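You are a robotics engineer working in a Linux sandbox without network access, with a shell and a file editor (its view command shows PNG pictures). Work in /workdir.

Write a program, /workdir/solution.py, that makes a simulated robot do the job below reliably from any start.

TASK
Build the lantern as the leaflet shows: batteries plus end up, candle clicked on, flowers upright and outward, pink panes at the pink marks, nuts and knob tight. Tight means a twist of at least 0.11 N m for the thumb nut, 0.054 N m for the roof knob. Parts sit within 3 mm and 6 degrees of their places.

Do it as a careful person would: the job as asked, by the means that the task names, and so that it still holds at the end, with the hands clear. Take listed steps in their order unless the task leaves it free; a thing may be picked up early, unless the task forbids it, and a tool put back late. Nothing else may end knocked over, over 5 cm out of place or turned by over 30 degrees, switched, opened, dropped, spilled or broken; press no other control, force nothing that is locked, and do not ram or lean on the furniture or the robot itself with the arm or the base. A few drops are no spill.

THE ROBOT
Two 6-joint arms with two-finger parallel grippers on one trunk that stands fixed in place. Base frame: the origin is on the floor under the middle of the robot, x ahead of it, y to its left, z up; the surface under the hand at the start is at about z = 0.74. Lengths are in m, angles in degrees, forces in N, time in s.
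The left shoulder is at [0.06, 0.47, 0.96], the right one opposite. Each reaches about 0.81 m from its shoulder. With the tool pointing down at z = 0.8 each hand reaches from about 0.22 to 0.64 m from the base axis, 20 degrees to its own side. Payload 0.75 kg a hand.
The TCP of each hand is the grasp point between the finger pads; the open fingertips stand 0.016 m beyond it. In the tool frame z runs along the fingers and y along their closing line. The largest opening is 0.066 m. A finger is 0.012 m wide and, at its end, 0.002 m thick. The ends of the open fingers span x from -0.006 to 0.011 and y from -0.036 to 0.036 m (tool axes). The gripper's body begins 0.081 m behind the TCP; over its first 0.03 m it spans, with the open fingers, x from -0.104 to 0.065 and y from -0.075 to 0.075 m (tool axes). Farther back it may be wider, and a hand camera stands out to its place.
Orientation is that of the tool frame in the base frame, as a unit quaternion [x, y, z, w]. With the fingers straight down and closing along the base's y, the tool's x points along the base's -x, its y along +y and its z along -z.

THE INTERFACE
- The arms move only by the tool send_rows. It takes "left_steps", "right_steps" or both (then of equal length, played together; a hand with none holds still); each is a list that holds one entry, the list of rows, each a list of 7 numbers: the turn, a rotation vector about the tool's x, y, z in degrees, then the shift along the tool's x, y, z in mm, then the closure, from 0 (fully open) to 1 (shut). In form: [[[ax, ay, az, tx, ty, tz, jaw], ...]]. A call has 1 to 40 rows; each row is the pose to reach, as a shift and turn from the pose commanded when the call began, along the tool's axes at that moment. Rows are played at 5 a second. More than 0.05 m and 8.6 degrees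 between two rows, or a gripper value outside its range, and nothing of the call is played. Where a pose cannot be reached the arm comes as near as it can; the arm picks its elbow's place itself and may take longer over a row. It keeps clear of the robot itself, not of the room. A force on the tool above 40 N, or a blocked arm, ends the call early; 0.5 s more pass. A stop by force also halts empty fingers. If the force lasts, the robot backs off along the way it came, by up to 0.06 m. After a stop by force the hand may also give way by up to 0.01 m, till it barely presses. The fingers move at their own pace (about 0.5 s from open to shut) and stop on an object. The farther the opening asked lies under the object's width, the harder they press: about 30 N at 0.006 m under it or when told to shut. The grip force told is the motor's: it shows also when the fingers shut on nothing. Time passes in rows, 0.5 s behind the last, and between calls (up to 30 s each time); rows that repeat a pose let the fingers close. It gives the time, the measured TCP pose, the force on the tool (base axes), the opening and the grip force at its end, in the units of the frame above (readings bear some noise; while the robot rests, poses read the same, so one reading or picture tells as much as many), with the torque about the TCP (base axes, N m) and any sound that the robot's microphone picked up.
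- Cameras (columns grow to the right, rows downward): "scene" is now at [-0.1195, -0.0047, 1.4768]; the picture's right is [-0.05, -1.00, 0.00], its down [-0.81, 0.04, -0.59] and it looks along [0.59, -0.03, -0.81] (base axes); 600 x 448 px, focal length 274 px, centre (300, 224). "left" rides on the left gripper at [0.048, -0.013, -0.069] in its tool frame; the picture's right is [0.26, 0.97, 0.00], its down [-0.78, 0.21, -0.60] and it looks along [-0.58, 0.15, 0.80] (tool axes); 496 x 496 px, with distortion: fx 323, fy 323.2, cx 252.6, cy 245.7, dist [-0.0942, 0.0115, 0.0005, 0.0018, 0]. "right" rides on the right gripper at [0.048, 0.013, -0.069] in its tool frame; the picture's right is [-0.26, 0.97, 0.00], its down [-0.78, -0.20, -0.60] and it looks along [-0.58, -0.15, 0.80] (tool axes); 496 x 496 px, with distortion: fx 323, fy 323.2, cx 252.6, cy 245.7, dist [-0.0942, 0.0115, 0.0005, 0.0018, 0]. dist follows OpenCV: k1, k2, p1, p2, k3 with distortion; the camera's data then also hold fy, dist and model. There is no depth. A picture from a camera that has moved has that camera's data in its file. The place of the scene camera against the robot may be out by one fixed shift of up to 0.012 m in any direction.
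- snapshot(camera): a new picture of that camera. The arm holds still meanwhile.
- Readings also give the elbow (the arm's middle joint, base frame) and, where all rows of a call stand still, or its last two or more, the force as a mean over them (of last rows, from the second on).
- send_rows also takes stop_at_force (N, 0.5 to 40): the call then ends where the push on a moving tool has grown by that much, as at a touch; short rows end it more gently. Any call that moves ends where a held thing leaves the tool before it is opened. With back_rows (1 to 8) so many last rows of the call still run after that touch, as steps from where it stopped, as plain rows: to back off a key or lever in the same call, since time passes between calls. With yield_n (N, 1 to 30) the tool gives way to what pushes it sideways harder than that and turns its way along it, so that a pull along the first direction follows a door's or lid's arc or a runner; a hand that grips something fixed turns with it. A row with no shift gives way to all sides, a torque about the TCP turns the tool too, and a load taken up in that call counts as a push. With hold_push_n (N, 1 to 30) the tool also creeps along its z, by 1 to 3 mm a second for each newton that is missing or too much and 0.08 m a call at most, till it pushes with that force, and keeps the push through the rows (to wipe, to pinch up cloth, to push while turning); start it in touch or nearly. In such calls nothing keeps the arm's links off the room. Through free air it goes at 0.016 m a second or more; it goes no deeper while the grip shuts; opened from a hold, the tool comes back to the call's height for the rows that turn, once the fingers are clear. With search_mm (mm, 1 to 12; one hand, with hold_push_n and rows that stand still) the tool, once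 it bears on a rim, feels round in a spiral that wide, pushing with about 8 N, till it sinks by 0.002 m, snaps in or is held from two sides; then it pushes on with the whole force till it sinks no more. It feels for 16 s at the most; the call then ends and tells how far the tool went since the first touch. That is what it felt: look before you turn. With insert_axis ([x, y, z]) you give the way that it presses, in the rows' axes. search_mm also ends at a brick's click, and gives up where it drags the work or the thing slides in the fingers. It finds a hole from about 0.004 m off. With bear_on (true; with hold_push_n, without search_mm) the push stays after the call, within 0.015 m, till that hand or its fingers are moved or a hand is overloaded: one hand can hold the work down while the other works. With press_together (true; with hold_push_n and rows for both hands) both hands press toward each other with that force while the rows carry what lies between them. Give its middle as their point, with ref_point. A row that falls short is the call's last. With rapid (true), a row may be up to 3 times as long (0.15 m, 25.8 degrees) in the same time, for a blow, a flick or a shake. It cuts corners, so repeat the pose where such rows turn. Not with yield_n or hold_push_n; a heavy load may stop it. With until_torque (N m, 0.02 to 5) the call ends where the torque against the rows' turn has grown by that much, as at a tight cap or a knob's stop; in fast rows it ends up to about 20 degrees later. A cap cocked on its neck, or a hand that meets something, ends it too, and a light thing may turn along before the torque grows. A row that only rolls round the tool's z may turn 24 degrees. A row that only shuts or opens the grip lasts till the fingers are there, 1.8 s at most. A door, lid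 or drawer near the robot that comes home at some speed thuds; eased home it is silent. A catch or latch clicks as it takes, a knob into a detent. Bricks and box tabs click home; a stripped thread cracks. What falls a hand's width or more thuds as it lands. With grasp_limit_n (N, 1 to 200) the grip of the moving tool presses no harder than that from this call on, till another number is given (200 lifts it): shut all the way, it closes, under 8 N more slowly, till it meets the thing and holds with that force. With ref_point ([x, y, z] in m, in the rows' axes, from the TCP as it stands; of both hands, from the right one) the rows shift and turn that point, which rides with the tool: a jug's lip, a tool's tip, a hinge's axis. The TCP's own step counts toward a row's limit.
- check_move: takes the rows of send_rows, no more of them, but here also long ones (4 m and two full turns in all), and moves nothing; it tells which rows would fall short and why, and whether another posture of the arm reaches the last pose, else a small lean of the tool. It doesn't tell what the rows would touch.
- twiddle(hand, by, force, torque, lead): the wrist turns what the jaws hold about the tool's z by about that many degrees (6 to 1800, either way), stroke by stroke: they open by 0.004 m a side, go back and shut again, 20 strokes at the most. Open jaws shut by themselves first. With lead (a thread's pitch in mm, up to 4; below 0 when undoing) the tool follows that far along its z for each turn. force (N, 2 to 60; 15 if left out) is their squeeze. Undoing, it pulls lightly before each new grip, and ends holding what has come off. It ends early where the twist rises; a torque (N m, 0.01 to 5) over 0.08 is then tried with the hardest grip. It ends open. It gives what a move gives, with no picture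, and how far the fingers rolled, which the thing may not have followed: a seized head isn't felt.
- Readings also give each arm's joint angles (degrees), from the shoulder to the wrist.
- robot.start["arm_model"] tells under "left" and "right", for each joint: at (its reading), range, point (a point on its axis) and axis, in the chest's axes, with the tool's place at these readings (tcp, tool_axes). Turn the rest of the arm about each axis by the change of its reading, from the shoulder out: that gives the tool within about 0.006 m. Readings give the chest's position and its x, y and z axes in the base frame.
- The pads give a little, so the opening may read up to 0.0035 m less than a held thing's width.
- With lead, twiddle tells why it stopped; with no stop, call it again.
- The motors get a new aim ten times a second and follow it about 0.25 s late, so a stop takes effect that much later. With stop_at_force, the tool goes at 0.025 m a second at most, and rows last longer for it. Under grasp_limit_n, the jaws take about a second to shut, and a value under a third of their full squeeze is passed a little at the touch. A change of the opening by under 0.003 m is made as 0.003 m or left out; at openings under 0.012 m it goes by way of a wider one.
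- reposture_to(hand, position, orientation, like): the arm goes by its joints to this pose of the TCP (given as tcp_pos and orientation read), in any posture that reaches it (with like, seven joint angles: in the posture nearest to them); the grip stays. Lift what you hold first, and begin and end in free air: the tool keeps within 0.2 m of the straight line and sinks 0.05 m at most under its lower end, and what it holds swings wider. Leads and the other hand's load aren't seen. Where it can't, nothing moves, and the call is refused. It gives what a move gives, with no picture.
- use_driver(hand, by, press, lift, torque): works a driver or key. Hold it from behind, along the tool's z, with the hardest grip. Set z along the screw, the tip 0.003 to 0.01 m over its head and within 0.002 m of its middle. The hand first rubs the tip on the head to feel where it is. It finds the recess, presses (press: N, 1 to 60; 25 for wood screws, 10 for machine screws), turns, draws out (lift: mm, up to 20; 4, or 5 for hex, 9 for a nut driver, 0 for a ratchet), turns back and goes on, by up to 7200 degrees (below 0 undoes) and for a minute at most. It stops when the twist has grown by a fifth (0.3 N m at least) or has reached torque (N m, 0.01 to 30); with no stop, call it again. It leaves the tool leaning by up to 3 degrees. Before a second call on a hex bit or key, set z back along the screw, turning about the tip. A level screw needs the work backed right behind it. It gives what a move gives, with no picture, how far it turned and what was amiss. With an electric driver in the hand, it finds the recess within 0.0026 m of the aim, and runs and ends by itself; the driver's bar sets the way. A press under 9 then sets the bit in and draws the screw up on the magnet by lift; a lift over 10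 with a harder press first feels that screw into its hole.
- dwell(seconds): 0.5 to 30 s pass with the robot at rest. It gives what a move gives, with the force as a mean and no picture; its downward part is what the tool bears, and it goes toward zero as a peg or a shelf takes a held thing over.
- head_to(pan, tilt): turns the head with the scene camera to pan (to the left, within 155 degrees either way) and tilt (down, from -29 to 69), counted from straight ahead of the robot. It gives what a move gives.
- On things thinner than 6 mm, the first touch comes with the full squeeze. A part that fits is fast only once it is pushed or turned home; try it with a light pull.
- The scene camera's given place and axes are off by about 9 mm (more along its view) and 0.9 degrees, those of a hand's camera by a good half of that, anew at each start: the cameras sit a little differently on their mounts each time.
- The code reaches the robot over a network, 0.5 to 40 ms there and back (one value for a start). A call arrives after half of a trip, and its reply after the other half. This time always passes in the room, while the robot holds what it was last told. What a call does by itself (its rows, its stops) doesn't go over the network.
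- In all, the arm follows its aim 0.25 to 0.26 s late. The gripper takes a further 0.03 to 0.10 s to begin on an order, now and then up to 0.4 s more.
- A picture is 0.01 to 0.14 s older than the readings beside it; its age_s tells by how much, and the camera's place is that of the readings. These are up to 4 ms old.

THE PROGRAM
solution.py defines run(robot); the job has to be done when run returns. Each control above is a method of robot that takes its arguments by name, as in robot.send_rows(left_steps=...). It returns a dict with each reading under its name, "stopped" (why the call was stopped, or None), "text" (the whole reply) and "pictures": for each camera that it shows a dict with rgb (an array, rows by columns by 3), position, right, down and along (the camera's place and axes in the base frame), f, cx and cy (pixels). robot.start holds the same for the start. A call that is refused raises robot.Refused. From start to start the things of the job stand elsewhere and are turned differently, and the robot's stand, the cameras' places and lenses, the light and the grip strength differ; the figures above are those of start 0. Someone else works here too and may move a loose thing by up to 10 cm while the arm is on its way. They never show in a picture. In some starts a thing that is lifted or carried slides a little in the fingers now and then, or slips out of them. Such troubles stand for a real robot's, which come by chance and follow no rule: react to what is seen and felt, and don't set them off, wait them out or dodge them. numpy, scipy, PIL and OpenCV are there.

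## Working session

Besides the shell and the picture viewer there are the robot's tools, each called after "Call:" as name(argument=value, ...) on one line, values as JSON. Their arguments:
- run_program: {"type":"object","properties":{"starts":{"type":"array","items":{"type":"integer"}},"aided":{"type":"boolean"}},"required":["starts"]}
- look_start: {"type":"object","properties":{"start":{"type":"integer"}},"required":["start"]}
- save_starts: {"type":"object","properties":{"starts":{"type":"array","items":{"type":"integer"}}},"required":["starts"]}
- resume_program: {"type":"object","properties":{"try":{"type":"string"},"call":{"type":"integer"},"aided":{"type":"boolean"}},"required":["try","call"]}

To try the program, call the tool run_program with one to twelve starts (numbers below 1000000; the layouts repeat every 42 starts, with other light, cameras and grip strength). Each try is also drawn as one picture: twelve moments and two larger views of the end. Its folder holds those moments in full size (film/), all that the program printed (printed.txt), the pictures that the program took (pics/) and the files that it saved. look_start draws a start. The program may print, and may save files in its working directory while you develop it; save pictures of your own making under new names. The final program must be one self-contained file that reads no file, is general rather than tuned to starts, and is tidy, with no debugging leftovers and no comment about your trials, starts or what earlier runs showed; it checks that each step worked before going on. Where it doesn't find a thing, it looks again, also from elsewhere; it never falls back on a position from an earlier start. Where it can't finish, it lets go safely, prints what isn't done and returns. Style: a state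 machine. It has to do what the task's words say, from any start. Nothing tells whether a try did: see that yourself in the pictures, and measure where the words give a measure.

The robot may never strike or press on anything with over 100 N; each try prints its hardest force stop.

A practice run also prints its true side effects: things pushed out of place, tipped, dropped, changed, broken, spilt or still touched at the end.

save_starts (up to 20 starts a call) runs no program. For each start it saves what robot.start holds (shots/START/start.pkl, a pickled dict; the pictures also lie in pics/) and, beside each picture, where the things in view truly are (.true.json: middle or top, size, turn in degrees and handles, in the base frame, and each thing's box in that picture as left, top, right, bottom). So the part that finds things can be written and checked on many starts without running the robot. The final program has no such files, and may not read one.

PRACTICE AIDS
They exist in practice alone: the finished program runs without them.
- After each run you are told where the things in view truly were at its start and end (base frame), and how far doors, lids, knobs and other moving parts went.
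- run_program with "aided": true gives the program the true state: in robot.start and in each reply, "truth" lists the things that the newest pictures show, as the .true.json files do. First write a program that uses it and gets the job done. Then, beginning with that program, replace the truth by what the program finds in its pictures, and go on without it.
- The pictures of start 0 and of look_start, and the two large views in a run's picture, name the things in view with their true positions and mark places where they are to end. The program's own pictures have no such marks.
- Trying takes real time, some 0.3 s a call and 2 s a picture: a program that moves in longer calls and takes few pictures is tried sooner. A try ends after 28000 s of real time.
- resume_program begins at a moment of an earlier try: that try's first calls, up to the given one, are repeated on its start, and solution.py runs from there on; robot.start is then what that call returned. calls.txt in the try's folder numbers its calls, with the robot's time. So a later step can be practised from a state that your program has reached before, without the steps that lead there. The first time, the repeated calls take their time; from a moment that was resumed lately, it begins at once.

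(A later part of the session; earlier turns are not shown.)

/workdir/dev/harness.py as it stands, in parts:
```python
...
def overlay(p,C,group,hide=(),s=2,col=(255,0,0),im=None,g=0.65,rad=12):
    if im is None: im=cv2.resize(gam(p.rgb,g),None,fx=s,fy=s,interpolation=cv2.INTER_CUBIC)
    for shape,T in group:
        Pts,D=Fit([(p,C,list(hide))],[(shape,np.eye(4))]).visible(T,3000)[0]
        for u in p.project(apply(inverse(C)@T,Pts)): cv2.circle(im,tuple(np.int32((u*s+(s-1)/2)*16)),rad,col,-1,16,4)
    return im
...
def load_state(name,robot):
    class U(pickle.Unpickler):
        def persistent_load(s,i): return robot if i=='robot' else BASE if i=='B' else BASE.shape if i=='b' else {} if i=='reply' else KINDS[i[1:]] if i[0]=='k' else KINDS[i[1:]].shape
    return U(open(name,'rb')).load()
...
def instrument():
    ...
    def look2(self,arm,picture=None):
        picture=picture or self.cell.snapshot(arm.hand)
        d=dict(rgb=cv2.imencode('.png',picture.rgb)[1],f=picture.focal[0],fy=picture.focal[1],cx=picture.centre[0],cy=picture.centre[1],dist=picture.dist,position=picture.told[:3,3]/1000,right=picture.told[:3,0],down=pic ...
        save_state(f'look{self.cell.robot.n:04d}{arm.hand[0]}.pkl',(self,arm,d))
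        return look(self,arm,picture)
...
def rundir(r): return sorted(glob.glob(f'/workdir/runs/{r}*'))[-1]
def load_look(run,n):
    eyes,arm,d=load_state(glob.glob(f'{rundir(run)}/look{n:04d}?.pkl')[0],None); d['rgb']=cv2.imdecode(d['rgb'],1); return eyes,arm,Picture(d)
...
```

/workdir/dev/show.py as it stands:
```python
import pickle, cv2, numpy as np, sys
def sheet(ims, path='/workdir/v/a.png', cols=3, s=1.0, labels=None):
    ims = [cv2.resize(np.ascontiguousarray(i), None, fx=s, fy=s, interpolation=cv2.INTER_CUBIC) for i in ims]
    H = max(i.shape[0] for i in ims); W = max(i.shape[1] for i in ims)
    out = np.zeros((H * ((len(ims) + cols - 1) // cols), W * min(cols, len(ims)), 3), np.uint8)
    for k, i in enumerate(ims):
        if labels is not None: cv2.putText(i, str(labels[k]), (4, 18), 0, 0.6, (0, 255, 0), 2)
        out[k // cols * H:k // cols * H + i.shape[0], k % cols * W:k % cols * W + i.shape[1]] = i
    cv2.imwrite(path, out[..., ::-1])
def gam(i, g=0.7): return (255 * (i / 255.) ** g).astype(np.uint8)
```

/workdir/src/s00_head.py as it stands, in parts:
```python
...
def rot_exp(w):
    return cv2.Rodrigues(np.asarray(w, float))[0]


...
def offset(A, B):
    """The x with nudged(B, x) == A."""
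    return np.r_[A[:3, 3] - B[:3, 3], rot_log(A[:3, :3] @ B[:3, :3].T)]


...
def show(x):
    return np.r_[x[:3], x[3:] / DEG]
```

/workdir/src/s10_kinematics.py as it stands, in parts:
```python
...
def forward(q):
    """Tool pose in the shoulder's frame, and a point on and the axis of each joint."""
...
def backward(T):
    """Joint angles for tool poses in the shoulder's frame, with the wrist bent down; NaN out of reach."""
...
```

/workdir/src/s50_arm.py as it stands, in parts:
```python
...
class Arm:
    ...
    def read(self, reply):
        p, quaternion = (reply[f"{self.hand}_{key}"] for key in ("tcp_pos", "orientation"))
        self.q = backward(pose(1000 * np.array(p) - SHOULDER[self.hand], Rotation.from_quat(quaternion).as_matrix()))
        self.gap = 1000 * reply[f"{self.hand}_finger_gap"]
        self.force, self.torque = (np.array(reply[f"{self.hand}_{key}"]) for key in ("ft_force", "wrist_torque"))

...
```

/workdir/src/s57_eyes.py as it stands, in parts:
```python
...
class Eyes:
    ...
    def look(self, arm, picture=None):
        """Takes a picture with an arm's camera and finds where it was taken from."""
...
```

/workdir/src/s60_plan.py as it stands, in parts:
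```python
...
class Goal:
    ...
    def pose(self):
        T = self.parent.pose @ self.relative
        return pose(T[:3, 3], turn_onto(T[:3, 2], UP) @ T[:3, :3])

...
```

```bash
cd /workdir/runs; sed -n 380,568p 042_start31/printed.txt | grep -v "seen \|down \|recover\|advance\|choose\|plan \|inspect\|chain\|hover miss\|approach miss\|before grasp\|in hand\|gap\|seat (" | cut -c1-150 | sed 's/  */ /g' | awk '/^ height/{printf "%s |", $0; next} {print}' | sed 's/ height / /g; s/\[[^]]*\] \[/[/g'; echo; grep "stroke\|height\|twist" 042_start24/printed.txt | sed 's/  */ /g' | awk '/^ height/{printf "%s |", $0; next} {print}' | sed 's/ height / /g; s/\[[^]]*\] \[/[/g' | cut -c1-420
```

```text
[617] pick top frame
[626] place top frame
 entered [-0.45 -0.75 -5.13]
[643] verify top frame
 seated [ 0.14 -1.02 3.7 0.07 3.17 0.18] base [0.45 0.38 0.02]
Trouble: the top frame is not seated
 time 1275 cpu 76
[659] pick top frame
[668] place top frame
 entered [0.32 1.17 0.46]
 entered [-0.62 -0.64 -3.52]
[684] verify top frame
 seated [-0.21 0.85 0.17 -0.09 0.08 -0.03] base [ 0.78 -0.76 -0.53]
 time 1332 cpu 79
[695] pick thumb nut
[706] place thumb nut
 entered [ 1.22 0.79 -1.18]
 entered [ 0.19 -0.05 -3.62]
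[723] verify thumb nut
 seated [-0.03 0.18 6.31 0.17 -0.07 0.16] base [ 0.83 -0.73 -0.67]
[725] screw thumb nut
 stroke left 375.0 120.0 40.0
 5.32 [ 1.98 -0.59 -1.12] | 4.28 [ 3.48 -0.17 -1.41] | 3.26 [ 4.49 0.19 -1.49] | 2.26 [ 4.85 0.58 -1.45] | 1.3 [ 5.58 1.22 -1.7 ] | 0.24 [ 6.67 2.1 -2.16] | 0.15 [ 7.25 3.14 -2.14] | 0.17 [ 7.55 3.47 -2.14] | twist [0. 0.18 0.13 0.07 0.06 0.15 0.21 0.29 0.3 0.29 0.24] idle [ 0.01 -0.08 -0.02 -0.01 -0. ] 0.31 [ 8.21 3.31 -2.59]
 twist [0. 0.25 0.21 0.15 0.13 0.1 0.05 0.17 0.25 0.3 0.29] idle [ 0.01 -0.08 -0.02 -0.01 -0. ] 0.33 [ 8.68 3.33 -2.96]
 time 2489 cpu 92
[897] pick thumb nut
[907] place thumb nut
 entered [ 0.34 0.52 -5.09]
[924] verify thumb nut
 seated [-0.72 0.63 6.22 0.09 0.84 -0.31] base [ 9.2 2.97 -2.65]
[926] screw thumb nut
 stroke right 472.5 150.0 10.0
 5.85 [ 9.4 2.38 -2.53] | 4.93 [10.12 1.68 -2.31] | 3.94 [10.89 0.17 -2.43] | 2.77 [11.43 -0.64 -2.33] | 2.13 [11.46 -0.55 -2.38] | 0.97 [12.1 -1.16 -2.05] | 0.13 [12.49 -1.41 -1.78] | 0.28 [12.97 -1.54 -1.49] | 0.17 [13.45 -1.91 -1.05] | twist [0. 0.18 0.26 0.33 0.18 0.2 0.15 0.14 0.21 0.32 0.34] idle [-0.02 0.01 0. -0.02 0.04] 0.26 [13.27 -2.63 -1.11]
 twist [0. 0.1 0.2 0.37 0.32 0.26 0.19 0.11 0.09 0.19 0.35] idle [-0.02 0.01 0. -0.02 0.04] 0.31 [13.73 -3.02 -0.91]
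 time 3212 cpu 103
[1073] pick thumb nut
[1084] place thumb nut
 entered [-0.78 0.59 -4.74]
[1098] verify thumb nut
 seated [-0.23 0.74 6.36 -0.14 -0.13 -0.1 ] base [13.68 -3.37 -0.84]
[1100] screw thumb nut
 stroke left 382.5 150.0 10.0
 5.58 [14.05 -3.39 -0.66] | 4.72 [13.78 -3.87 -0.47] | 3.89 [13.73 -3.7 -0.38] | 3.07 [13.54 -4.2 -0.2 ] | 2.13 [13.52 -4.09 -0.18] | 1.31 [13.64 -4.24 -0.22] | 0.52 [13.62 -4.51 -0.07] | 0.39 [13.26 -4.63 0.05] | 0.39 [13.39 -4.72 0.1 ] | twist [0. 0.08 0.17 0.21 0.2 0.18 0.29 0.37 0.3 0.21 0.2 ] idle [ 0.01 -0. 0.01 -0. -0. ] 0.3 [12.96 -3.14 -1.72]
 twist [0. 0.32 0.25 0.19 0.13 0.11 0.2 0.28 0.31 0.34 0.23] idle [ 0.01 -0. 0.01 -0. -0. ] 0.29 [12.73 -1.96 -2.98]
 time 3922 cpu 115
[1250] pick thumb nut
[1261] place thumb nut
 entered [-0.85 0.12 -4.61]
[1276] verify thumb nut
 seated [-0.38 0.43 6.39 -0.19 0.63 0.12] base [12.48 -2.22 -3.14]
[1278] screw thumb nut
 stroke right 150.0 150.0 0.0
 5.64 [11.38 -2.9 -2.64] | 4.81 [10.61 -3.17 -2.17] | 4.02 [ 8.99 -3.77 -1.58] | 3.07 [ 8.41 -4.14 -1.4 ] | 2.27 [ 7.27 -4.66 -0.86] | 1.52 [ 6.45 -5.06 -0.47] | 0.66 [ 5.65 -5.22 0.01] | 0.35 [ 4.84 -5.31 0.27] | 0.19 [ 3.29 -5.96 1.13] | !! call 1382 stopped: stopped in row 18 (right hand): the held thing left the tool; the commanded pose is now the measured one
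Trouble: the turning hand was stopped
[1385] verify thumb nut
Trouble: the thumb nut is not in its place
[1397] search thumb nut

 stroke right 457.5 112.5 40.0
 5.53 [ 5.65 6.58 -0.38] | 4.84 [5.23 7.04 0.14] | 3.92 [4.79 7.47 0.39] | 2.76 [4.33 8.03 0.68] | 1.81 [4.3 8.09 0.9 ] | 0.9 [3.6 7.67 1.16] | 0.39 [3.9 7.65 1.14] | 0.33 [3.87 7.68 1.08] | 0.35 [3.64 7.78 1.03] | twist [ 0. 0.13 0.15 0.14 0.05 0.08 -0.01 0.14 0.16 0.29 0.32] idle [-0. -0.01 -0.02 0. 0.05] 0.29 [ 1.77 10.94 -1.56]
 twist [0. 0.07 0.11 0.24 0.15 0.14 0.13 0.09 0.02 0.08 0.3 ] idle [-0. -0.01 -0.02 0. 0.05] 0.33 [ 2.71 11.04 -2.36]
 stroke right 465.0 142.5 10.0
 5.88 [ 4.51 9.72 -1.66] | 4.99 [ 4.55 9.35 -1.54] | 4.23 [ 5. 8.55 -1.48] | 3.42 [ 5.27 8.09 -1.31] | 2.55 [ 5.54 7.58 -1.12] | 1.87 [ 5.97 6.7 -0.9 ] | 0.97 [ 6.04 6.62 -0.82] | 0.77 [ 6.09 6.53 -0.81] | 0.85 [ 6.34 6.24 -0.53] | twist [0. 0.16 0.23 0.27 0.2 0.18 0.06 0. 0.12 0.23 0.28] idle [-0.04 0. 0.02 -0. 0.02] 0.74 [ 5.77 4.91 -0.84]
 twist [0. 0.09 0.12 0.31 0.3 0.19 0.16 0.04 0.03 0.12 0.29] idle [-0.04 0. 0.02 -0. 0.02] 0.73 [ 5. 3.73 -1.63]
 stroke right 480.0 150.0 10.0
 5.64 [ 3.71 4.61 -1.8 ] | 4.72 [ 2.79 4.98 -1.86] | 3.93 [ 2.34 5.71 -2.12] | 3.06 [ 1.79 5.76 -2.02] | 2.18 [ 2.58 5.73 -1.88] | 1.37 [ 1.72 5.92 -1.94] | 0.56 [ 1.84 6.15 -1.8 ] | 0.43 [ 1.15 6.22 -1.78] | 0.42 [ 0.83 6.58 -1.95] | twist [0. 0.18 0.23 0.27 0.19 0.13 0.07 0.17 0.29 0.32 0.31] idle [-0. -0.02 -0.02 -0.02 0.02] 0.29 [ 0.78 6.42 -2.04]
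 twist [0. 0.12 0.21 0.37 0.26 0.23 0.13 0.09 0.08 0.23 0.31] idle [-0. -0.02 -0.02 -0.02 0.02] 0.26 [ 0.99 6.72 -2.16]
 stroke right 150.0 150.0 0.0
 5.79 [ 0.92 5.25 -1.62] | 4.88 [-0.19 4.36 -1.97] | 4.06 [-0.76 3.71 -2.17] | 3.19 [-1.59 3.04 -2.06] | 2.4 [-2.77 2.09 -2.02] | 1.6 [-3.43 1.5 -2.05] | 0.79 [-3.88 0.84 -2.21] | 0.68 [-4.84 0.97 -1.72] | 0.69 [-4.44 1.11 -1.41] | twist [0. 0.19 0.23 0.16 0.12 0.1 0.11 0.25 0.32 0.3 0.31] idle [ 0.04 0.03 -0.01 0. 0.02] 0.72 [-6.85 -0.42 -3.04]
 twist [0. 0.21 0.3 0.27 0.18 0.15 0.08 0.17 0.18 0.33 0.25] idle [ 0.04 0.03 -0.01 0. 0.02] 0.73 [-7.1 -0.16 -3.12]
 stroke right 480.0 150.0 10.0
 4.8 [-5.59 0.03 -2.95] | 4.22 [-5.45 0.11 -2.93] | 3.61 [-5.51 0.18 -2.9 ] | 2.93 [-5.5 0.18 -2.99] | 2.38 [-5.45 0.36 -2.99] | 1.42 [-5.56 0.47 -3.02] | 0.49 [-5.5 0.58 -3.01] | -0.14 [-5.23 0.63 -2.99] | 0.15 [-5.19 0.79 -3.01] | twist [0. 0.15 0.14 0.2 0.19 0.19 0.18 0.11 0.18 0.22 0.23] idle [ 0.04 -0.01 0.04 -0.04 0.01] 0.05 [-5.26 0.76 -3.06]
 twist [0. 0.03 0.13 0.19 0.21 0.2 0.15 0.12 0.18 0.21 0.24] idle [ 0.04 -0.01 0.04 -0.04 0.01] 0.07 [-5.45 0.84 -3.13]
```

```bash
cd /workdir/dev; ls ../runs/042_start5/look14[4-6]* | xargs -n1 basename | tr '\n' ' '; cat > t.py <<'E'
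from harness import *
import s57_eyes
ims=[]
for run,ns in (('042_start5',[int(f[-9:-5]) for f in sorted(glob.glob('/workdir/runs/042_start5/look14[4-6]*'))][:8]),('042_start31',[int(f[-9:-5]) for f in sorted(glob.glob('/workdir/runs/042_start31/look13[89]*'))][:4])):
  for n in ns:
    eyes,arm,p=load_look(run,n); cell=eyes.cell; b0=show(offset(cell.base.pose,np.eye(4)))[[0,1,5]]; p=eyes.look(arm,p)
    print(run,n,arm.hand,b0,p.shares,show(offset(cell.base.pose,np.eye(4)))[[0,1,5]],np.sqrt(np.diag(eyes.cov)[36:]))
    ims.append(overlay(p,p.camera,[(q.shape,q.pose) for q in cell.parts if q.built and q.kind in (BASE,FRAME)],s=.8))
sheet(ims,cols=4)
E
python t.py
```

```text
look1441l.pkl look1442r.pkl look1448l.pkl look1449r.pkl look1455r.pkl look1458r.pkl look1463r.pkl look1466r.pkl look1469r.pkl 042_start5 1441 left [11.42 -9.56 -3.06] {'racks': np.float64(0.7734756922826732), 'base': np.float64(0.13155537010544968)} [11.42 -9.57 -3.06] [1.54 1.53 0.01]
042_start5 1442 right [11.42 -9.57 -3.06] {'racks': np.float64(0.8410458257194743), 'base': np.float64(0.6361531457055333)} [13.29  4.61 -9.82] [0.47 0.45 0.  ]
042_start5 1448 left [13.29  4.61 -9.82] {'racks': np.float64(0.7856703468723611), 'base': np.float64(0.10258287840184455)} [13.29  4.61 -9.82] [0.47 0.45 0.  ]
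042_start5 1449 right [13.29  4.61 -9.82] {'racks': np.float64(0.3564444542455813), 'base': np.float64(0.06138867657205076)} [13.29  4.61 -9.82] [0.47 0.45 0.  ]
042_start5 1455 right [13.29  4.61 -9.82] {'racks': np.float64(0.7656357413305583), 'base': np.float64(0.10996658902582053)} [13.26  4.65 -9.8 ] [0.47 0.45 0.  ]
042_start5 1458 right [13.26  4.65 -9.8 ] {'racks': np.float64(0.7757879566014749), 'base': np.float64(0.12315722997898022)} [13.27  4.64 -9.8 ] [0.46 0.45 0.  ]
042_start5 1463 right [13.27  4.64 -9.8 ] {'racks': np.float64(0.7471232644310363), 'base': np.float64(0.06269445430920753)} [13.26  4.65 -9.8 ] [0.46 0.44 0.  ]
042_start5 1466 right [13.26  4.65 -9.8 ] {'racks': np.float64(0.8394331646220244), 'base': np.float64(0.11970390423011133)} [13.22  4.67 -9.8 ] [0.46 0.44 0.  ]
042_start31 1386 left [ 3.29 -5.96  1.13] {'racks': np.float64(0.8531565086181953), 'base': np.float64(0.6833167191256507)} [  4.76 -28.78 -10.09] [0.57 0.49 0.  ]
042_start31 1387 right [  4.76 -28.78 -10.09] {'racks': None, 'base': np.float64(0.6460776300649136)} [  4.81 -28.87  -9.96] [0.35 0.34 0.  ]
042_start31 1394 right [  4.81 -28.87  -9.96] {'racks': np.float64(0.8647594501902812), 'base': np.float64(0.7343301240854978)} [  4.84 -28.8   -9.98] [0.31 0.31 0.  ]
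042_start31 1397 right [  4.84 -28.8   -9.98] {'racks': np.float64(0.8037411156553294), 'base': np.float64(0.6874753409366449)} [  4.73 -28.67  -9.98] [0.28 0.28 0.  ]
```

View /workdir/v/a.png

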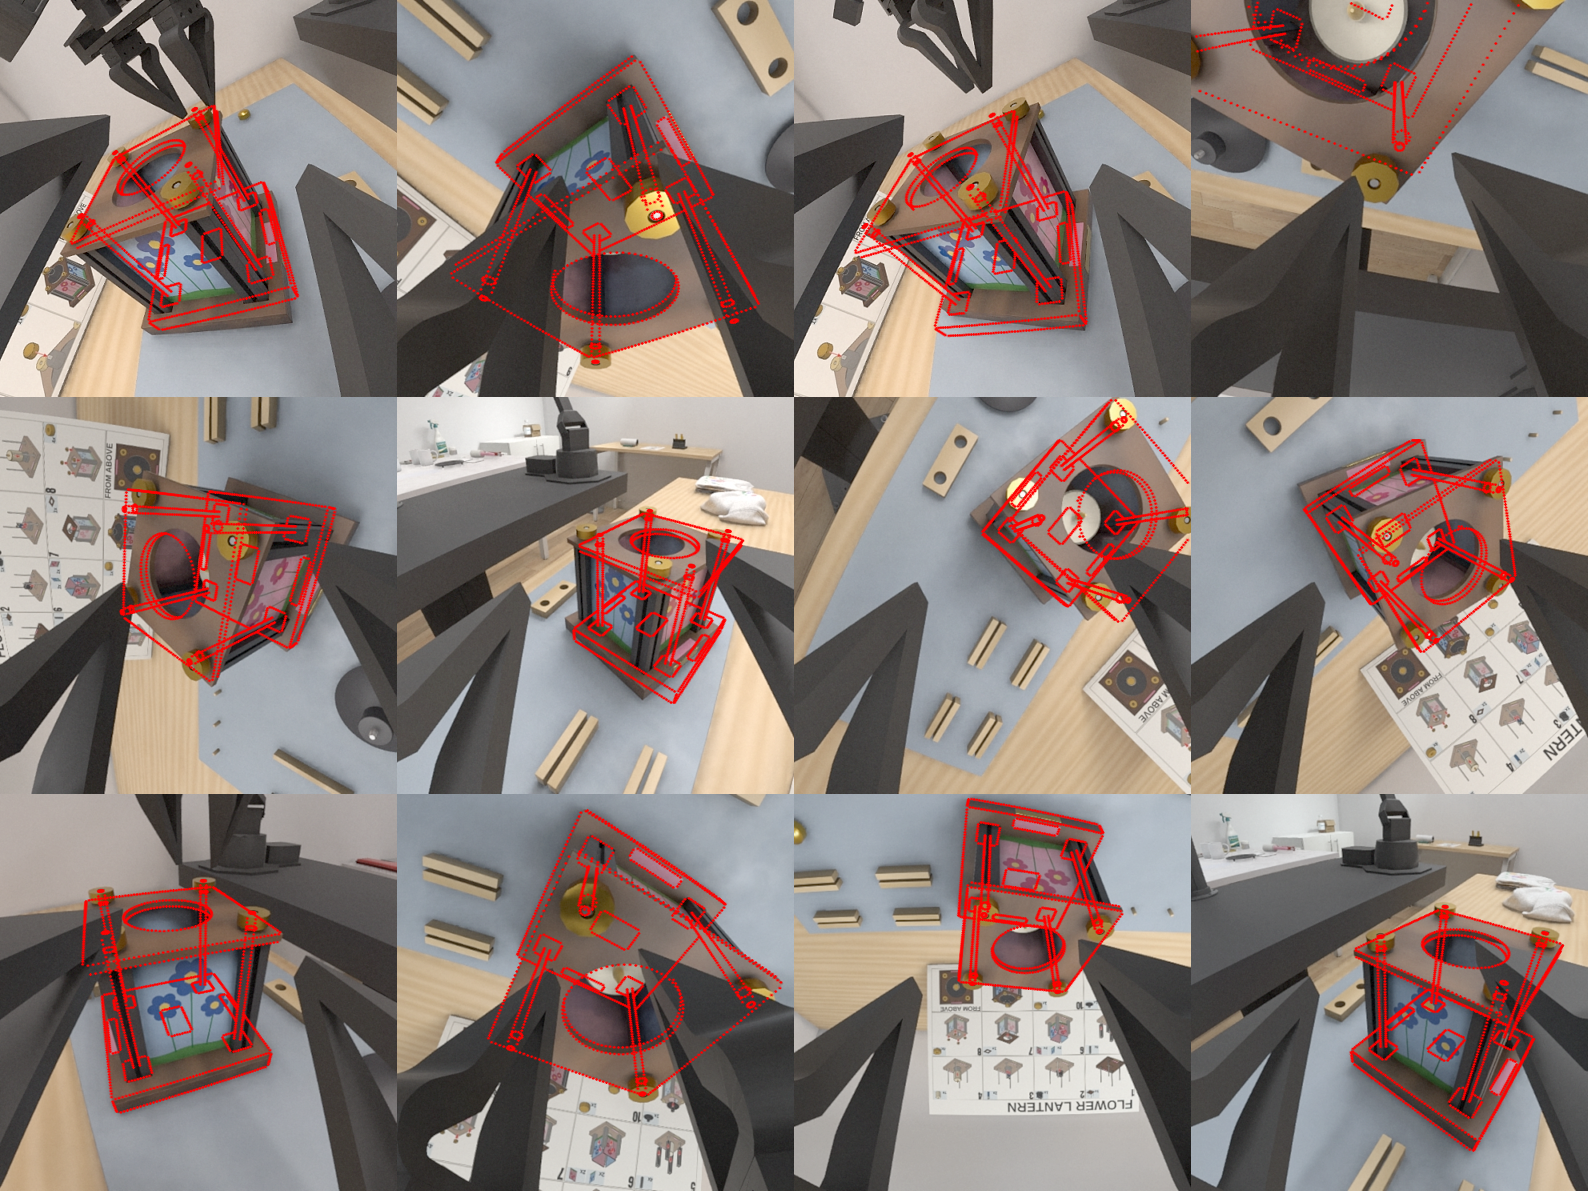

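```bash
cd /workdir/src; sed -n 95,261p s30_vision.py
```

```text
        return cv2.remap(image, uv[..., 0], uv[..., 1], cv2.INTER_LINEAR, borderMode=cv2.BORDER_REPLICATE)

    def edge_map(self, reach):
        """For 8 directions: how well an edge of that direction passes within reach pixels."""
        if 0 not in self.maps:
            maps, (gx, gy) = [], self.slopes
            for a in np.arange(8) * np.pi / 8:
                c, s = np.float32(np.cos(a)), np.float32(np.sin(a))
                across, along = (np.sqrt((g * g).mean(2)) for g in (gx * c + gy * s, gy * c - gx * s))
                m = np.maximum(across - 1.2 * along, 0) / self.floor
                maps.append(m * m / (1 + m * m))
            self.maps[0] = np.uint8(255 * np.array(maps))
        if reach not in self.maps:
            disc = cv2.getStructuringElement(cv2.MORPH_ELLIPSE, (2 * reach + 1,) * 2)
            wide = [cv2.GaussianBlur(cv2.dilate(m, disc), (0, 0), 0.3 + 0.6 * reach) for m in self.maps[0]]
            self.maps[reach] = np.int8([0.5 * m - 0.3 * cv2.blur(m, (8 * reach + 9,) * 2) for m in wide])
        return self.maps[reach]

    def find_edges(self, uv, normal, reach):
        """The offset along each normal to the best edge nearby, and that edge's weight."""
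        steps = np.arange(-np.ceil(reach) - 1, np.ceil(reach) + 1.25, 0.5)
        tangent = normal @ [[0, 1], [-1, 0]]
        at = uv[:, None] + steps[None, :, None] * normal[:, None]
        gx, gy = (sum(self.sample(g, at + k * tangent[:, None]) for k in (-1.2, 0, 1.2)) / 3 for g in self.slopes)
        across = np.sqrt(((gx * normal[:, None, :1] + gy * normal[:, None, 1:]) ** 2).mean(2))
        along = np.sqrt(((gx * tangent[:, None, :1] + gy * tangent[:, None, 1:]) ** 2).mean(2))
        strength = np.maximum(across - 1.2 * along, 0)[:, 1:-1] / self.sample(self.floor, at)[:, 1:-1]
        before, here, after = across[:, :-2], across[:, 1:-1], across[:, 2:]
        weight = np.where((here >= before) & (here > after), strength ** 2 / (1 + strength ** 2), 0)
        merit = weight * (1 + strength) ** 0.3 * np.exp(-0.5 * (steps[1:-1] / (0.6 * reach)) ** 2)
        i, k = np.arange(len(uv)), merit.argmax(1)
        fine = 0.25 * (before[i, k] - after[i, k]) / np.minimum(before[i, k] - 2 * here[i, k] + after[i, k], -1e-6)
        return steps[1:-1][k] + np.clip(fine, -0.25, 0.25), weight[i, k]


class Match:
    """A fitted pose, the information behind it, and the share of the expected edges that was found, in all and per view."""

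    def __init__(self, T, info, found, counts, surprise=0.0):
        self.pose, self.info, self.count = T, info, counts.sum()
        self.shares = (found / np.maximum(counts, 1))[counts >= 15]
        self.share = self.shares.mean() if len(self.shares) and self.count >= 25 else 0.0
        self.merit = self.share - 0.002 * surprise


class Fit:
    """Fits the pose of a rigid group of shapes to the edges of one or more pictures.

    views: (picture, camera pose, [(shape, pose) that may hide the group]) in one common frame.
    group: [(shape, pose in the group's frame)].
    slack: by how much each view may be off sideways, and by what share of its distance along the line of sight.
    """

    def __init__(self, views, group, slack=(0.0, 0.0)):
        self.views, self.group, self.slack = views, group, slack

    def visible(self, T, limit=900):
        """For each view the edge samples in sight: points and tangents in the group's frame."""
        found = []
        for picture, camera, others in self.views:
            M = inverse(camera) @ T
            eye = inverse(M)[:3, 3]
            parts = [(A, *shape.edges_from(apply(inverse(A), eye))) for shape, A in self.group]
            P = np.vstack([apply(A, p) for A, p, _ in parts])
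            D = np.vstack([d @ A[:3, :3].T for A, _, d in parts])
            sight = P - eye
            span = np.linalg.norm(np.cross(unit(sight), D), axis=1)
            keep = np.flatnonzero(picture.inside(apply(M, P)) & (span > 0.2))
            if len(keep) > 3 * limit:
                keep = keep[np.linspace(0, len(keep) - 1, 3 * limit).astype(int)]
            for shape, A in self.group:
                keep = keep[~shape.hides(apply(inverse(A), eye), apply(inverse(A), P[keep]))]
            for shape, A in others:
                B = inverse(A) @ T
                keep = keep[~shape.hides(apply(B, eye), apply(B, P[keep] - 1.5 * unit(sight[keep])), -0.6)]
            if len(keep) > limit:
                keep = keep[np.linspace(0, len(keep) - 1, limit).astype(int)]
            found.append((P[keep], D[keep]))
        return found

    def linearise(self, T, seen, errors):
        """For each view, off by its error: pixels, edge normals and d(pixel)/d(nudge of T)."""
        out = []
        for (picture, camera, _), (P, D), error in zip(self.views, seen, errors):
            R = camera[:3, :3]
            arm = P @ T[:3, :3].T
            Q = (arm + T[:3, 3] + error - camera[:3, 3]) @ R
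            uv = picture.project(Q)
            slope = np.stack([(picture.project(Q + 0.01 * R[k]) - uv) / 0.01 for k in range(3)], -1)
            tangent = unit(np.einsum("nij,nj->ni", slope, D @ T[:3, :3].T))
            out.append((uv, tangent @ [[0, 1], [-1, 0]], np.concatenate([slope, np.cross(arm[:, None], slope)], -1)))
        return out

    def search(self, T, cov, keep, budget):
        """Poses within about 2.5 sigma of T where many edges of the right direction lie."""
        lines = self.linearise(T, self.visible(T, 160), np.zeros((len(self.views), 3)))
        if sum(len(uv) for uv, _, _ in lines) < 12:
            return [T], 1.0
        values, vectors = np.linalg.eigh(cov)
        root = vectors * np.sqrt(np.maximum(values, 0))
        effect = np.vstack([np.einsum("ni,nij->nj", n, J) for _, n, J in lines]) @ root
        _, sizes, axes = np.linalg.svd(effect / np.sqrt(len(effect)), full_matrices=False)
        step = 1.3
        while np.prod(2 * np.floor(2.5 * sizes / step) + 1) > 2 * budget:
            step *= 1.15
        counts = np.floor(2.5 * sizes / step).astype(int)
        if not counts.any():
            return [T], 1.0
        grid = np.array(list(itertools.product(*[np.arange(-c, c + 1) * step / (s + 1e-9) for c, s in zip(counts, sizes)])))
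        grid = grid[(grid ** 2).sum(1) < 10]
        moves = grid @ axes @ root.T
        score = -0.004 * (grid ** 2).sum(1)
        for (picture, _, _), (uv, normal, J) in zip(self.views, lines):
            if len(uv):
                at = np.rint(uv + (moves @ J.reshape(-1, 6).T).reshape(len(moves), -1, 2)).astype(int)
                at = np.clip(at, 0, picture.size - 1)
                direction = np.rint(np.arctan2(normal[:, 1], normal[:, 0]) * 8 / np.pi).astype(int) % 8
                score += picture.edge_map(int(np.clip(round(0.6 * step), 1, 4)))[direction, at[..., 1], at[..., 0]].sum(1) / (127 * len(effect))
        best = []
        while len(best) < keep and score.max() > -1:
            k = score.argmax()
            best.append(nudged(T, moves[k]))
            score[np.linalg.norm((grid - grid[k]) * sizes, axis=1) < 2.1 * step] = -2
        return best, step

    def refine(self, T, prior, cov, reaches):
        """Moves T onto the edges nearby, looking so many pixels far in each round."""
        m = len(self.views)
        sights = np.array([T[:3, 3] - camera[:3, 3] for _, camera, _ in self.views])
        roots = self.slack[0] * np.eye(3) + self.slack[1] * sights[:, :, None] * unit(sights)[:, None]
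        stiffness, errors = block_diag(np.linalg.inv(cov), np.eye(3 * m)), np.zeros(3 * m)
        for n, reach in enumerate(reaches):
            if n % 3 == 0:
                seen = self.visible(T)
                counts = np.array([len(P) for P, _ in seen])
                if counts.sum() < 12:
                    return Match(T, np.zeros((6, 6)), np.zeros(m), counts)
            rows = []
            for v, (uv, normal, J) in enumerate(self.linearise(T, seen, np.einsum("vij,vj->vi", roots, errors.reshape(m, 3)))):
                if len(uv):
                    A = np.zeros((len(uv), 6 + 3 * m))
                    A[:, :6] = np.einsum("ni,nij->nj", normal, J)
                    A[:, 6 + 3 * v:9 + 3 * v] = A[:, :3] @ roots[v]
                    rows.append((A, *self.views[v][0].find_edges(uv, normal, reach)))
            A, gap, weight = (np.concatenate(part) for part in zip(*rows))
            trust = np.repeat(240 / np.maximum(counts, 60), counts)
            x, away = np.zeros(6 + 3 * m), np.r_[offset(T, prior), errors]
            for _ in range(4):
                w = trust * weight / (1 + ((gap - A @ x) / (0.3 * reach)) ** 2) ** 2
                info = (A.T * w) @ A
                x = np.linalg.solve(info + stiffness, (A.T * w) @ gap - stiffness @ away)
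            T, errors = nudged(T, x[:6]), errors + x[6:]
        found = np.bincount(np.repeat(range(m), counts), weight * np.exp(-0.5 * ((gap - A @ x) / 0.7) ** 2), m)
        info = info[:6, :6] - info[:6, 6:] @ np.linalg.solve(info[6:, 6:] + np.eye(3 * m), info[6:, :6])
        away = np.r_[offset(T, prior), errors]
        return Match(T, info, found, counts, away @ stiffness @ away)

    def rough(self, prior, cov, keep, budget=2500):
        """The best match round the prior, not yet refined to the end."""
        starts, step = self.search(prior, cov, keep, budget)
        return max((self.refine(T, prior, cov, (max(3, 1.5 * step), max(3, step), 2.5)) for T in starts), key=lambda match: match.merit)

    def finish(self, T, prior, cov):
        return self.refine(T, prior, cov, (2.5, 2, 2, 1.6, 1.6))

    def solve(self, prior, cov, keep=4):
        return self.finish(self.rough(prior, cov, keep).pose, prior, cov)
```

```bash
cd /workdir/dev; cat > t.py <<'E'
from harness import *
log=pickle.load(open('/workdir/runs/042_start5/log.pkl','rb'))
for n,name,r,k in log:
    if 1572<=n<=1582: print(n,name,r['t'],r['right_joint angles'],r['right_elbow'],r['right_tcp_pos'],r['right_ft_force'],r['stopped'], len(k.get('right_steps',[[]])[0]))
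print(max((r['right_elbow'][1]*-1,n) for n,_,r,_ in log), min((r['right_elbow'][0],n) for n,_,r,_ in log))
E
python t.py; cd ../runs; sed -n 131,175p 042_start3/printed.txt | cut -c1-170; echo; sed -n 24,42p 042_start31/printed.txt | cut -c1-190
```

```text
1573 send_rows 2851.4 [8.3, -29.1, 0.0, 105.9, -0.3, 74.6, 0.3] [-0.0329, -0.4842, 1.2511] [0.3509, -0.4288, 1.1442] [1.9, 0.1, 1.1] None 0
1575 send_rows 2854.3 [33.9, -46.9, 0.0, 155.1, 5.2, 64.2, -13.6] [-0.088, -0.569, 1.209] [0.1616, -0.382, 0.9176] [27.2, 2.3, -3.1] None 11
1578 send_rows 2856.1 [33.7, -46.6, 0.0, 154.5, 5.0, 64.1, -12.6] [-0.0869, -0.568, 1.2091] [0.1649, -0.3812, 0.9199] [3.3, 1.2, 0.8] stopped in row 3 (right hand): the arm was blocked (upper arm on something outside); the commanded pose is now the measured one 24
1579 reposture_to 2856.9 [33.4, -46.6, 0.0, 154.5, 5.1, 64.1, -13.0] [-0.0881, -0.568, 1.2089] [0.1651, -0.3815, 0.92] [2.6, 2.0, -1.1] None 0
1581 send_rows 2859.7 [8.6, -27.8, 0.0, 105.0, -0.2, 75.1, 0.4] [-0.026, -0.4829, 1.253] [0.3548, -0.4262, 1.1427] [-3.6, 0.0, -5.1] None 11
(0.569, 1575) (-0.1251, 1646)
  press 25 [ 0.37 -0.21 -1.96] [-6.4 -4.1 33.3]
[223] verify candle
  seat (array([0.71, 0.54]), array([ 0.81, -0.06, -0.26, -0.48,  0.28,  0.01]))
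  seated [-0.07 -0.72 -0.26 -0.48  0.28  0.  ] base [0.66 0.37 0.96]
[225] advance candle
[225] choose 
  time 413 cpu 41
[225] inspect corner post
  seen [ 65. 270.  60.] [('post', 81, 71, 2, 0), ('post', 81, 71, 2, 0), ('post', 81, 74, 2, 0), ('post', 47, 68, 2, 0)]
[233] plan corner post
  chain 4.22 place left
[233] pick corner post
  before grasp 0.99 63 [ 0.41 -0.09 -0.02 -0.03  0.12  0.62]
  approach miss [-0.91 -0.99 -0.61]
  gap 21.1 of 22.0
  in hand [0.92] [-0.3  -0.04 -0.   -0.26 -0.28  0.57] wide [{'r': None, 'b': None}] [0.66 0.37 0.96]
[242] plan corner post
  chain 4.21 place left
[242] place corner post
  in hand [0.91 0.74] [-0.1  -0.06 -0.7   0.01  0.18 -0.13] wide [{'r': None, 'b': None}, {'r': 85, 'b': 67}] [0.71 0.41 0.96]
Trouble: the left hand is held back by something
[255] recover corner post
Trouble: the arm does not reach
[256] recover corner post
  in hand [0.91] [-0.05  0.04  0.47  0.05  0.18 -0.05] wide [{'r': None, 'b': None}] [0.71 0.41 0.96]
[257] plan corner post
  chain 8.05 place left
[257] place corner post
  in hand [0.89 0.81] [ 0.25 -0.09 -0.35 -0.07 -1.06 -0.04] wide [{'r': None, 'b': None}, {'r': 86, 'b': 67}] [2.74 3.87 3.83]
  hover miss [ 0.57 -0.07  2.32] [ 0.08 -0.95  0.  ]
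  entered [-0.38 -0.33 -8.04]
  down 114.3 [-0.22  0.36 -0.33]
  down 97.4 [-0.38 -0.18  0.79]
  down 80.5 [-0.44 -0.43  0.76]
  down 63.6 [ 0.16  0.22 -0.68]
  down 46.7 [ 0.29 -0.29 -0.05]
  down 29.8 [-0.32  0.48  0.22]
  down 12.9 [-0.53  0.53 -1.09]
  down -4.0 [ 0.46 -1.18  0.81]
[279] verify corner post
  seat (array([0.99, 0.77]), array([0.43, 0.51, 1.28, 0.25, 0.03, 0.81]))
  seated [0.48 0.45 1.28 0.25 0.03 0.87] base [2.63 3.98 3.76]
[281] advance corner post
[281] choose 
  time 523 cpu 45

[50] inspect battery holder
  seen [ -75. -150.   23.] [('lder', 66, 76, 2, 0), ('lder', 66, 76, 2, 0), ('lder', 66, 76, 2, 0), ('lder', 66, 67, 2, 0)]
[58] plan battery holder
  chain 0.87 place right
[58] pick battery holder
  before grasp 0.62 413 [ 0.09 -0.12  0.01 -0.13 -0.31  0.13]
  approach miss [0.85 0.63 0.78]
  gap 0.0 of 21.8
Trouble: missed the battery holder
[66] recover battery holder
[69] choose battery holder
  time 91 cpu 18
[69] inspect battery holder
  seen [ -75. -151.   23.] [('lder', 12, 0, 0, 99), ('lder', 11, 0, 0, 0), ('lder', 11, 0, 0, 179), ('lder', 4, 0, 0, 0)]
Trouble: the battery holder is not where it was
[76] recover battery holder
[76] search battery holder
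  seen [-152. -112.   14.] [('lder', 75, 95, 3, 0), ('lder', 75, 95, 3, 0), ('lder', 38, 68, 1, 0), ('lder', 30, 84, 1, 0)]
  searched 2 4 []
```

```bash
cd /workdir/dev; cat > lg.py <<'E'
from harness import *
run,hand,a,z=sys.argv[1],sys.argv[2],int(sys.argv[3]),int(sys.argv[4])
log=pickle.load(open(f'{rundir(run)}/log.pkl','rb'))
for n,name,r,k in log:
    if a<=n<=z:
        st=k.get(hand+'_steps')
        print(n,name[:6],r['t'],np.delete(r[hand+'_joint angles'],2),(1e3*np.array(r[hand+'_tcp_pos'])).round(1),r[hand+'_ft_force'],round(1e3*r[hand+'_finger_gap'],1),(len(st[0]),np.round(st[0][-1],1)) if st else '',r['stopped'] or '')
E
python lg.py 042_start3 left 241 262
```

```text
241 send_r 369.8 [  -2.1   26.4   99.3   59.6   67.5 -117.9] [503.2 326.6 906.3] [1.0, 0.3, 2.5] 36.0 (8, array([-17.1, -16.6,   5.5, -27.1, -25.6,  -9.7,   0.5])) 
243 send_r 372.0 [   1.1   29.8   98.7   61.7   65.1 -119.4] [504.9 301.9 884.8] [-4.3, 0.7, 1.7] 36.0 (7, array([ 0.8, -0.3,  1.2, -0.4,  1.3, 30.3,  0.5])) 
244 send_r 373.8 [   2.5   30.7   98.7   62.9   63.6 -120.1] [505.9 291.2 877.6] [-2.5, 1.8, 1.6] 36.0 (6, array([ 0.1, -0. , -0.1,  0.8, -0.5, 14.1,  0.5])) 
245 send_r 375.1 [   2.5   30.7   98.7   63.    63.5 -120.2] [506.1 291.2 877.6] [-1.4, 0.7, 4.8] 21.1 (3, array([-0.,  0., -0.,  0.,  0.,  0.,  1.])) 
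246 send_r 377.1 [   2.6   27.1   97.9   60.4   65.9 -115.3] [502.9 290.9 907.4] [1.1, 0.3, -4.4] 21.1 (7, array([ -0.4,  -0. ,   1.1, -36. ,  -1.1, -27. ,   1. ])) 
249 send_r 382.1 [ 35.5  33.7  58.6  47.9  60.2 -64.9] [ 482.3   11.  1044.6] [-8.3, 6.1, -1.2] 21.0 (19, array([   2.4,   -0.3,   -1.9, -269.7,  -38.7,  147.5,    1. ])) 
250 send_r 383.0 [ 35.5  33.7  58.6  47.9  60.2 -64.9] [ 482.4   10.9 1044.7] [-6.7, 5.1, -1.4] 21.0  
252 send_r 390.4 [ 35.5  33.8  58.4  47.8  60.1 -64.9] [ 482.9   10.6 1045.1] [-5.0, 3.0, -1.5] 21.0  
256 send_r 392.3 [ 35.3  34.7  58.4  49.   60.7 -66.3] [ 482.4    9.4 1038. ] [-2.0, 0.8, 1.7] 21.0 (4, array([ 1.4, -0. , -0. ,  8.9, -0.6,  4.4,  1. ])) 
257 send_r 393.1 [ 35.2  35.   57.7  49.   61.4 -65.7] [ 482.7    9.5 1038.1] [-3.7, 2.4, -0.9] 21.0 (1, array([-0.2, -0.4, -0.1, -4. ,  2.1, -2.1,  1. ])) 
258 send_r 393.8 [ 35.   35.2  57.6  49.   61.4 -65.7] [ 485.2   11.  1037. ] [-7.7, 5.1, -1.7] 21.0 (1, array([-0.1,  0.3,  0.2,  1.2,  2.4, -0.3,  1. ])) 
259 send_r 394.6 [ 35.   35.3  57.3  49.   61.3 -66.1] [ 485.7   10.7 1037.2] [-8.2, 6.3, -2.0] 21.0 (1, array([ 0.1,  0. ,  0.1, -1.1, -1. ,  1.5,  1. ])) 
260 send_r 395.3 [ 35.   35.3  57.3  48.7  61.3 -65.5] [ 486.1   11.1 1037. ] [3.4, -2.8, -2.2] 21.0 (1, array([-0.7, -0.7,  0.6, -9.6, -3.6, -9. ,  1. ])) 
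261 send_r 397.3 [ 35.   35.2  58.1  49.8  60.2 -67. ] [ 487.3    9.7 1036.1] [8.5, -4.9, 4.1] 21.0 (7, array([ 0. , -0.3,  0.2,  6.8,  0.4,  6. ,  1. ])) 
262 send_r 399.0 [ 35.1  34.7  60.1  50.1  59.5 -68.3] [ 483.6   11.2 1029.5] [10.3, -7.6, 0.5] 21.0 (6, array([-0. ,  0. , -0. ,  1.7, -3.8, -1.8,  1. ])) 
```

```bash
cd /workdir/dev; sed -i "s|^def rundir(r): .*|def rundir(r): return sorted(glob.glob(f'/workdir/runs/{r}') or glob.glob(f'/workdir/runs/{r}*'))[-1]|" harness.py; python lg.py 042_start3 left 241 266
```

```text
241 send_r 383.7 [  37.1   32.3  104.4 -119.2   37.5  137. ] [577.2 212.3 888.4] [5.0, -4.8, -5.9] 21.1 (7, array([  0.2,  -0.9,  -0.7, -40.7,   2. , -16.5,   1. ])) 
244 send_r 392.9 [ 27.9  52.8  35.4  64.5  62.4 -79. ] [ 577.2   15.3 1030. ] [-10.5, 6.3, -0.8] 21.1 (40, array([  78.7,   -3.9,   30.8, -132.7, -191.9,  -38. ,    1. ])) 
245 send_r 393.8 [ 28.6  54.7  32.5  64.2  62.  -77.7] [ 577.9    6.7 1027.2] [-6.1, 3.5, -0.7] 21.1 (2, array([-0. , -0.1,  0. , -0.4, -0.5,  9.1,  1. ])) 
246 send_r 394.7 [ 28.6  54.8  32.4  64.2  62.  -77.7] [ 578.     6.7 1027.2] [-6.1, 3.9, 0.5] 21.1  
248 send_r 401.7 [ 28.6  54.9  32.4  64.3  61.9 -77.7] [ 578.5    6.7 1026.4] [-3.5, 3.0, 0.6] 21.1  
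252 send_r 403.4 [ 28.6  54.9  32.7  64.5  61.8 -78.7] [ 578.2    6.7 1024.5] [1.3, -0.4, 0.5] 21.1 (4, array([-0.4, -0.7,  1.3, -5.9, -1.5, -2.9,  1. ])) 
253 send_r 404.4 [ 28.6  55.6  33.7  65.5  60.7 -79.9] [ 581.1    5.9 1013. ] [-10.5, 6.6, 1.1] 21.1 (2, array([ 0.4,  0.7, -1.4, 21.8,  0.6,  9.4,  1. ])) 
254 send_r 405.1 [ 28.6  56.   33.6  65.   61.1 -79.6] [ 580.2    5.7 1006.8] [16.0, -9.2, -2.3] 21.1 (1, array([ -0.1,  -0.4,   0.8, -18.4,  -2.4,  -9. ,   1. ])) 
255 send_r 406.1 [ 28.6  55.9  33.5  64.9  61.2 -79.4] [ 580.2    5.9 1008.8] [-1.1, -0.8, -3.0] 21.1 (2, array([ 0.3,  0.3, -0.6,  4.1,  1.8,  2.9,  1. ])) 
256 send_r 406.8 [ 28.6  55.9  33.5  64.8  61.2 -79.4] [ 580.1    5.8 1008.8] [-6.7, 4.0, -1.8] 21.1 (1, array([-0.2,  0.4,  0.2,  9. ,  0.2,  3.6,  1. ])) 
259 send_r 409.9 [ 28.5  55.3  32.   64.6  61.8 -77.9] [ 580.     6.7 1024.9] [-10.9, 6.2, -1.0] 21.1 (11, array([ -0.2,  -1. ,   0.2, -10.9,   1.3,  -4.1,   1. ])) 
261 send_r 411.3 [ 28.5  55.4  31.9  64.6  61.8 -77.9] [ 580.1    6.6 1024.9] [-9.6, 6.0, -0.8] 21.1  
265 send_r 413.6 [ 28.6  50.7  42.7  65.7  57.1 -82.5] [ 578.2   13.1 1011.2] [11.2, -5.8, -2.4] 21.1 (5, array([-2.8,  0.9, -0.3, -1.8, -2.5, -8.4,  1. ])) 
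266 send_r 414.6 [ 28.6  50.6  40.9  64.7  57.6 -80.5] [ 579.2   13.1 1021.9] [-11.3, 5.7, -0.5] 21.1 (2, array([ 0.6,  0.7, -1. ,  7.3,  0.9,  4.6,  1. ])) 
```

```bash
cd /workdir/dev; cat > t.py <<'E'
from harness import *
run,hand,a,z=sys.argv[1],sys.argv[2],int(sys.argv[3]),int(sys.argv[4])
b=load_state(f'{rundir(run)}/ck{a}.pkl',None); arm=b.cell.arms[HANDS.index(hand)]; C=arm.command
print('fric',arm.friction/DEG,'bias',arm.bias/DEG)
for n,name,r,k in pickle.load(open(f'{rundir(run)}/log.pkl','rb')):
    if a<n<=z:
        st=k.get(hand+'_steps')
        if st: row=np.array(st[0][-1]); C=C@pose(row[3:6],rot_exp(row[:3]*DEG))
        if name=='reposture_to' and k['hand']==hand: C=pose(1e3*np.array(k['position'])-SHOULDER[hand],Rotation.from_quat(k['orientation']).as_matrix())
        arm.read(r); qc=backward(C)
        print(n,len(st[0]) if st else 0,'cmd',qc/DEG,'q-cmd-sag',(arm.q-qc-arm.sag(qc))/DEG,'z',round(C[2,3],1),round(forward(arm.q)[0][2,3],1))
E
python t.py 042_start3 left 242 279
```

```text
fric [0.09 0.76 0.22 0.03 0.1  0.16] bias [ 0.01  0.11  0.02 -0.09  0.01 -0.07]
244 40 cmd [-27.77  52.68  34.17 -65.12  62.13  78.88] q-cmd-sag [-0.14 -1.21  0.65  0.69  0.27  0.16] z 81.9 70.0
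245 2 cmd [-28.51  54.65  30.98 -64.4   61.95  77.32] q-cmd-sag [-0.09 -1.3   0.99  0.21  0.01  0.38] z 79.1 67.2
246 0 cmd [-28.51  54.65  30.98 -64.4   61.95  77.32] q-cmd-sag [-0.09 -1.25  0.91  0.23  0.03  0.34] z 79.1 67.2
248 0 cmd [-28.51  54.65  30.98 -64.4   61.95  77.32] q-cmd-sag [-0.06 -1.04  0.66  0.24  0.07  0.31] z 79.1 66.4
252 4 cmd [-28.54  53.03  33.32 -65.45  61.12  79.66] q-cmd-sag [-0.01  0.54 -1.17  0.89  0.8  -0.85] z 85.5 64.5
253 2 cmd [-28.54  54.86  33.86 -66.    60.67  80.44] q-cmd-sag [-0.   -0.65 -0.65  0.49  0.1  -0.42] z 62.0 53.0
254 1 cmd [-28.52  52.84  34.16 -65.59  61.19  79.72] q-cmd-sag [-0.11  1.75 -0.97  0.72 -0.14 -0.08] z 82.2 46.8
255 2 cmd [-28.52  54.5   31.64 -64.84  61.86  78.02] q-cmd-sag [-0.07  0.01  1.4  -0.07 -0.71  1.46] z 77.5 48.8
256 1 cmd [-28.59  54.5   33.23 -65.08  61.02  79.62] q-cmd-sag [-0.03 -0.01 -0.22  0.33  0.13 -0.15] z 67.9 48.8
259 11 cmd [-28.5   54.43  31.74 -65.35  61.37  78.71] q-cmd-sag [ 0.01 -0.38 -0.49  0.84  0.57 -0.79] z 79.6 64.9
261 0 cmd [-28.5   54.43  31.74 -65.35  61.37  78.71] q-cmd-sag [-0.03 -0.66  0.07  0.78  0.2  -0.6 ] z 79.6 64.9
265 5 cmd [-28.64  48.41  41.94 -65.96  56.9   81.97] q-cmd-sag [0.03 1.03 0.03 0.33 0.3  0.52] z 83.9 51.2
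266 2 cmd [-28.66  50.09  39.91 -65.05  57.75  80.23] q-cmd-sag [ 0.05 -0.82  0.37  0.47 -0.07  0.29] z 75.5 61.9
267 1 cmd [-28.72  50.08  40.92 -65.6   57.11  80.93] q-cmd-sag [ 0.1  -0.77 -0.39  0.66  0.37 -0.08] z 70.4 60.8
268 8 cmd [-28.71  50.29  42.94 -66.81  56.23  83.31] q-cmd-sag [ 0.08 -0.63 -0.34  0.54  0.5   0.05] z 57.5 46.1
269 5 cmd [-28.63  50.63  45.53 -68.5   55.22  86.54] q-cmd-sag [ 0.03 -0.63 -0.73  0.9   0.44 -0.67] z 40.1 30.6
270 5 cmd [-28.62  51.38  47.34 -70.04  54.34  89.4 ] q-cmd-sag [-0.02 -1.02 -0.06  0.5   0.13 -0.01] z 22.8 14.4
271 5 cmd [-28.61  52.34  48.79 -71.54  53.57  92.13] q-cmd-sag [-0.01 -1.03  0.04  0.29  0.16  0.31] z 5.5 -2.9
272 5 cmd [-28.61  53.46  49.9  -72.99  52.91  94.72] q-cmd-sag [ 0.02 -0.86 -0.11  0.47 -0.01 -0.15] z -11.8 -21.5
273 5 cmd [-28.6   54.75  50.71 -74.39  52.35  97.18] q-cmd-sag [-0.03 -1.    0.12  0.24 -0.15  0.26] z -29.1 -38.1
274 5 cmd [-28.59  56.19  51.23 -75.73  51.87  99.5 ] q-cmd-sag [-0.01 -0.98 -0.16  0.77  0.1  -0.32] z -46.3 -54.9
275 5 cmd [-28.59  57.78  51.47 -77.01  51.46 101.69] q-cmd-sag [ 0.05 -0.76 -0.28  0.64  0.32 -0.1 ] z -63.5 -73.4
276 5 cmd [-28.58  59.5   51.43 -78.21  51.12 103.72] q-cmd-sag [ 0.06 -1.13 -0.36  0.26  0.3  -0.39] z -80.7 -84.7
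277 1 cmd [-28.52  58.32  51.14 -78.12  51.29 103.29] q-cmd-sag [-0.03 -0.03 -0.15  0.58  0.06 -0.22] z -64.9 -84.3
278 2 cmd [-28.52  58.32  51.14 -78.12  51.29 103.29] q-cmd-sag [-0.01 -0.03 -0.41  0.92  0.09 -0.5 ] z -64.9 -83.4
279 10 cmd [-24.58  51.23  60.99 -79.49  54.39 108.09] q-cmd-sag [-0.16  0.99 -0.12  0.29 -0.46  0.33] z -43.5 -72.9
```

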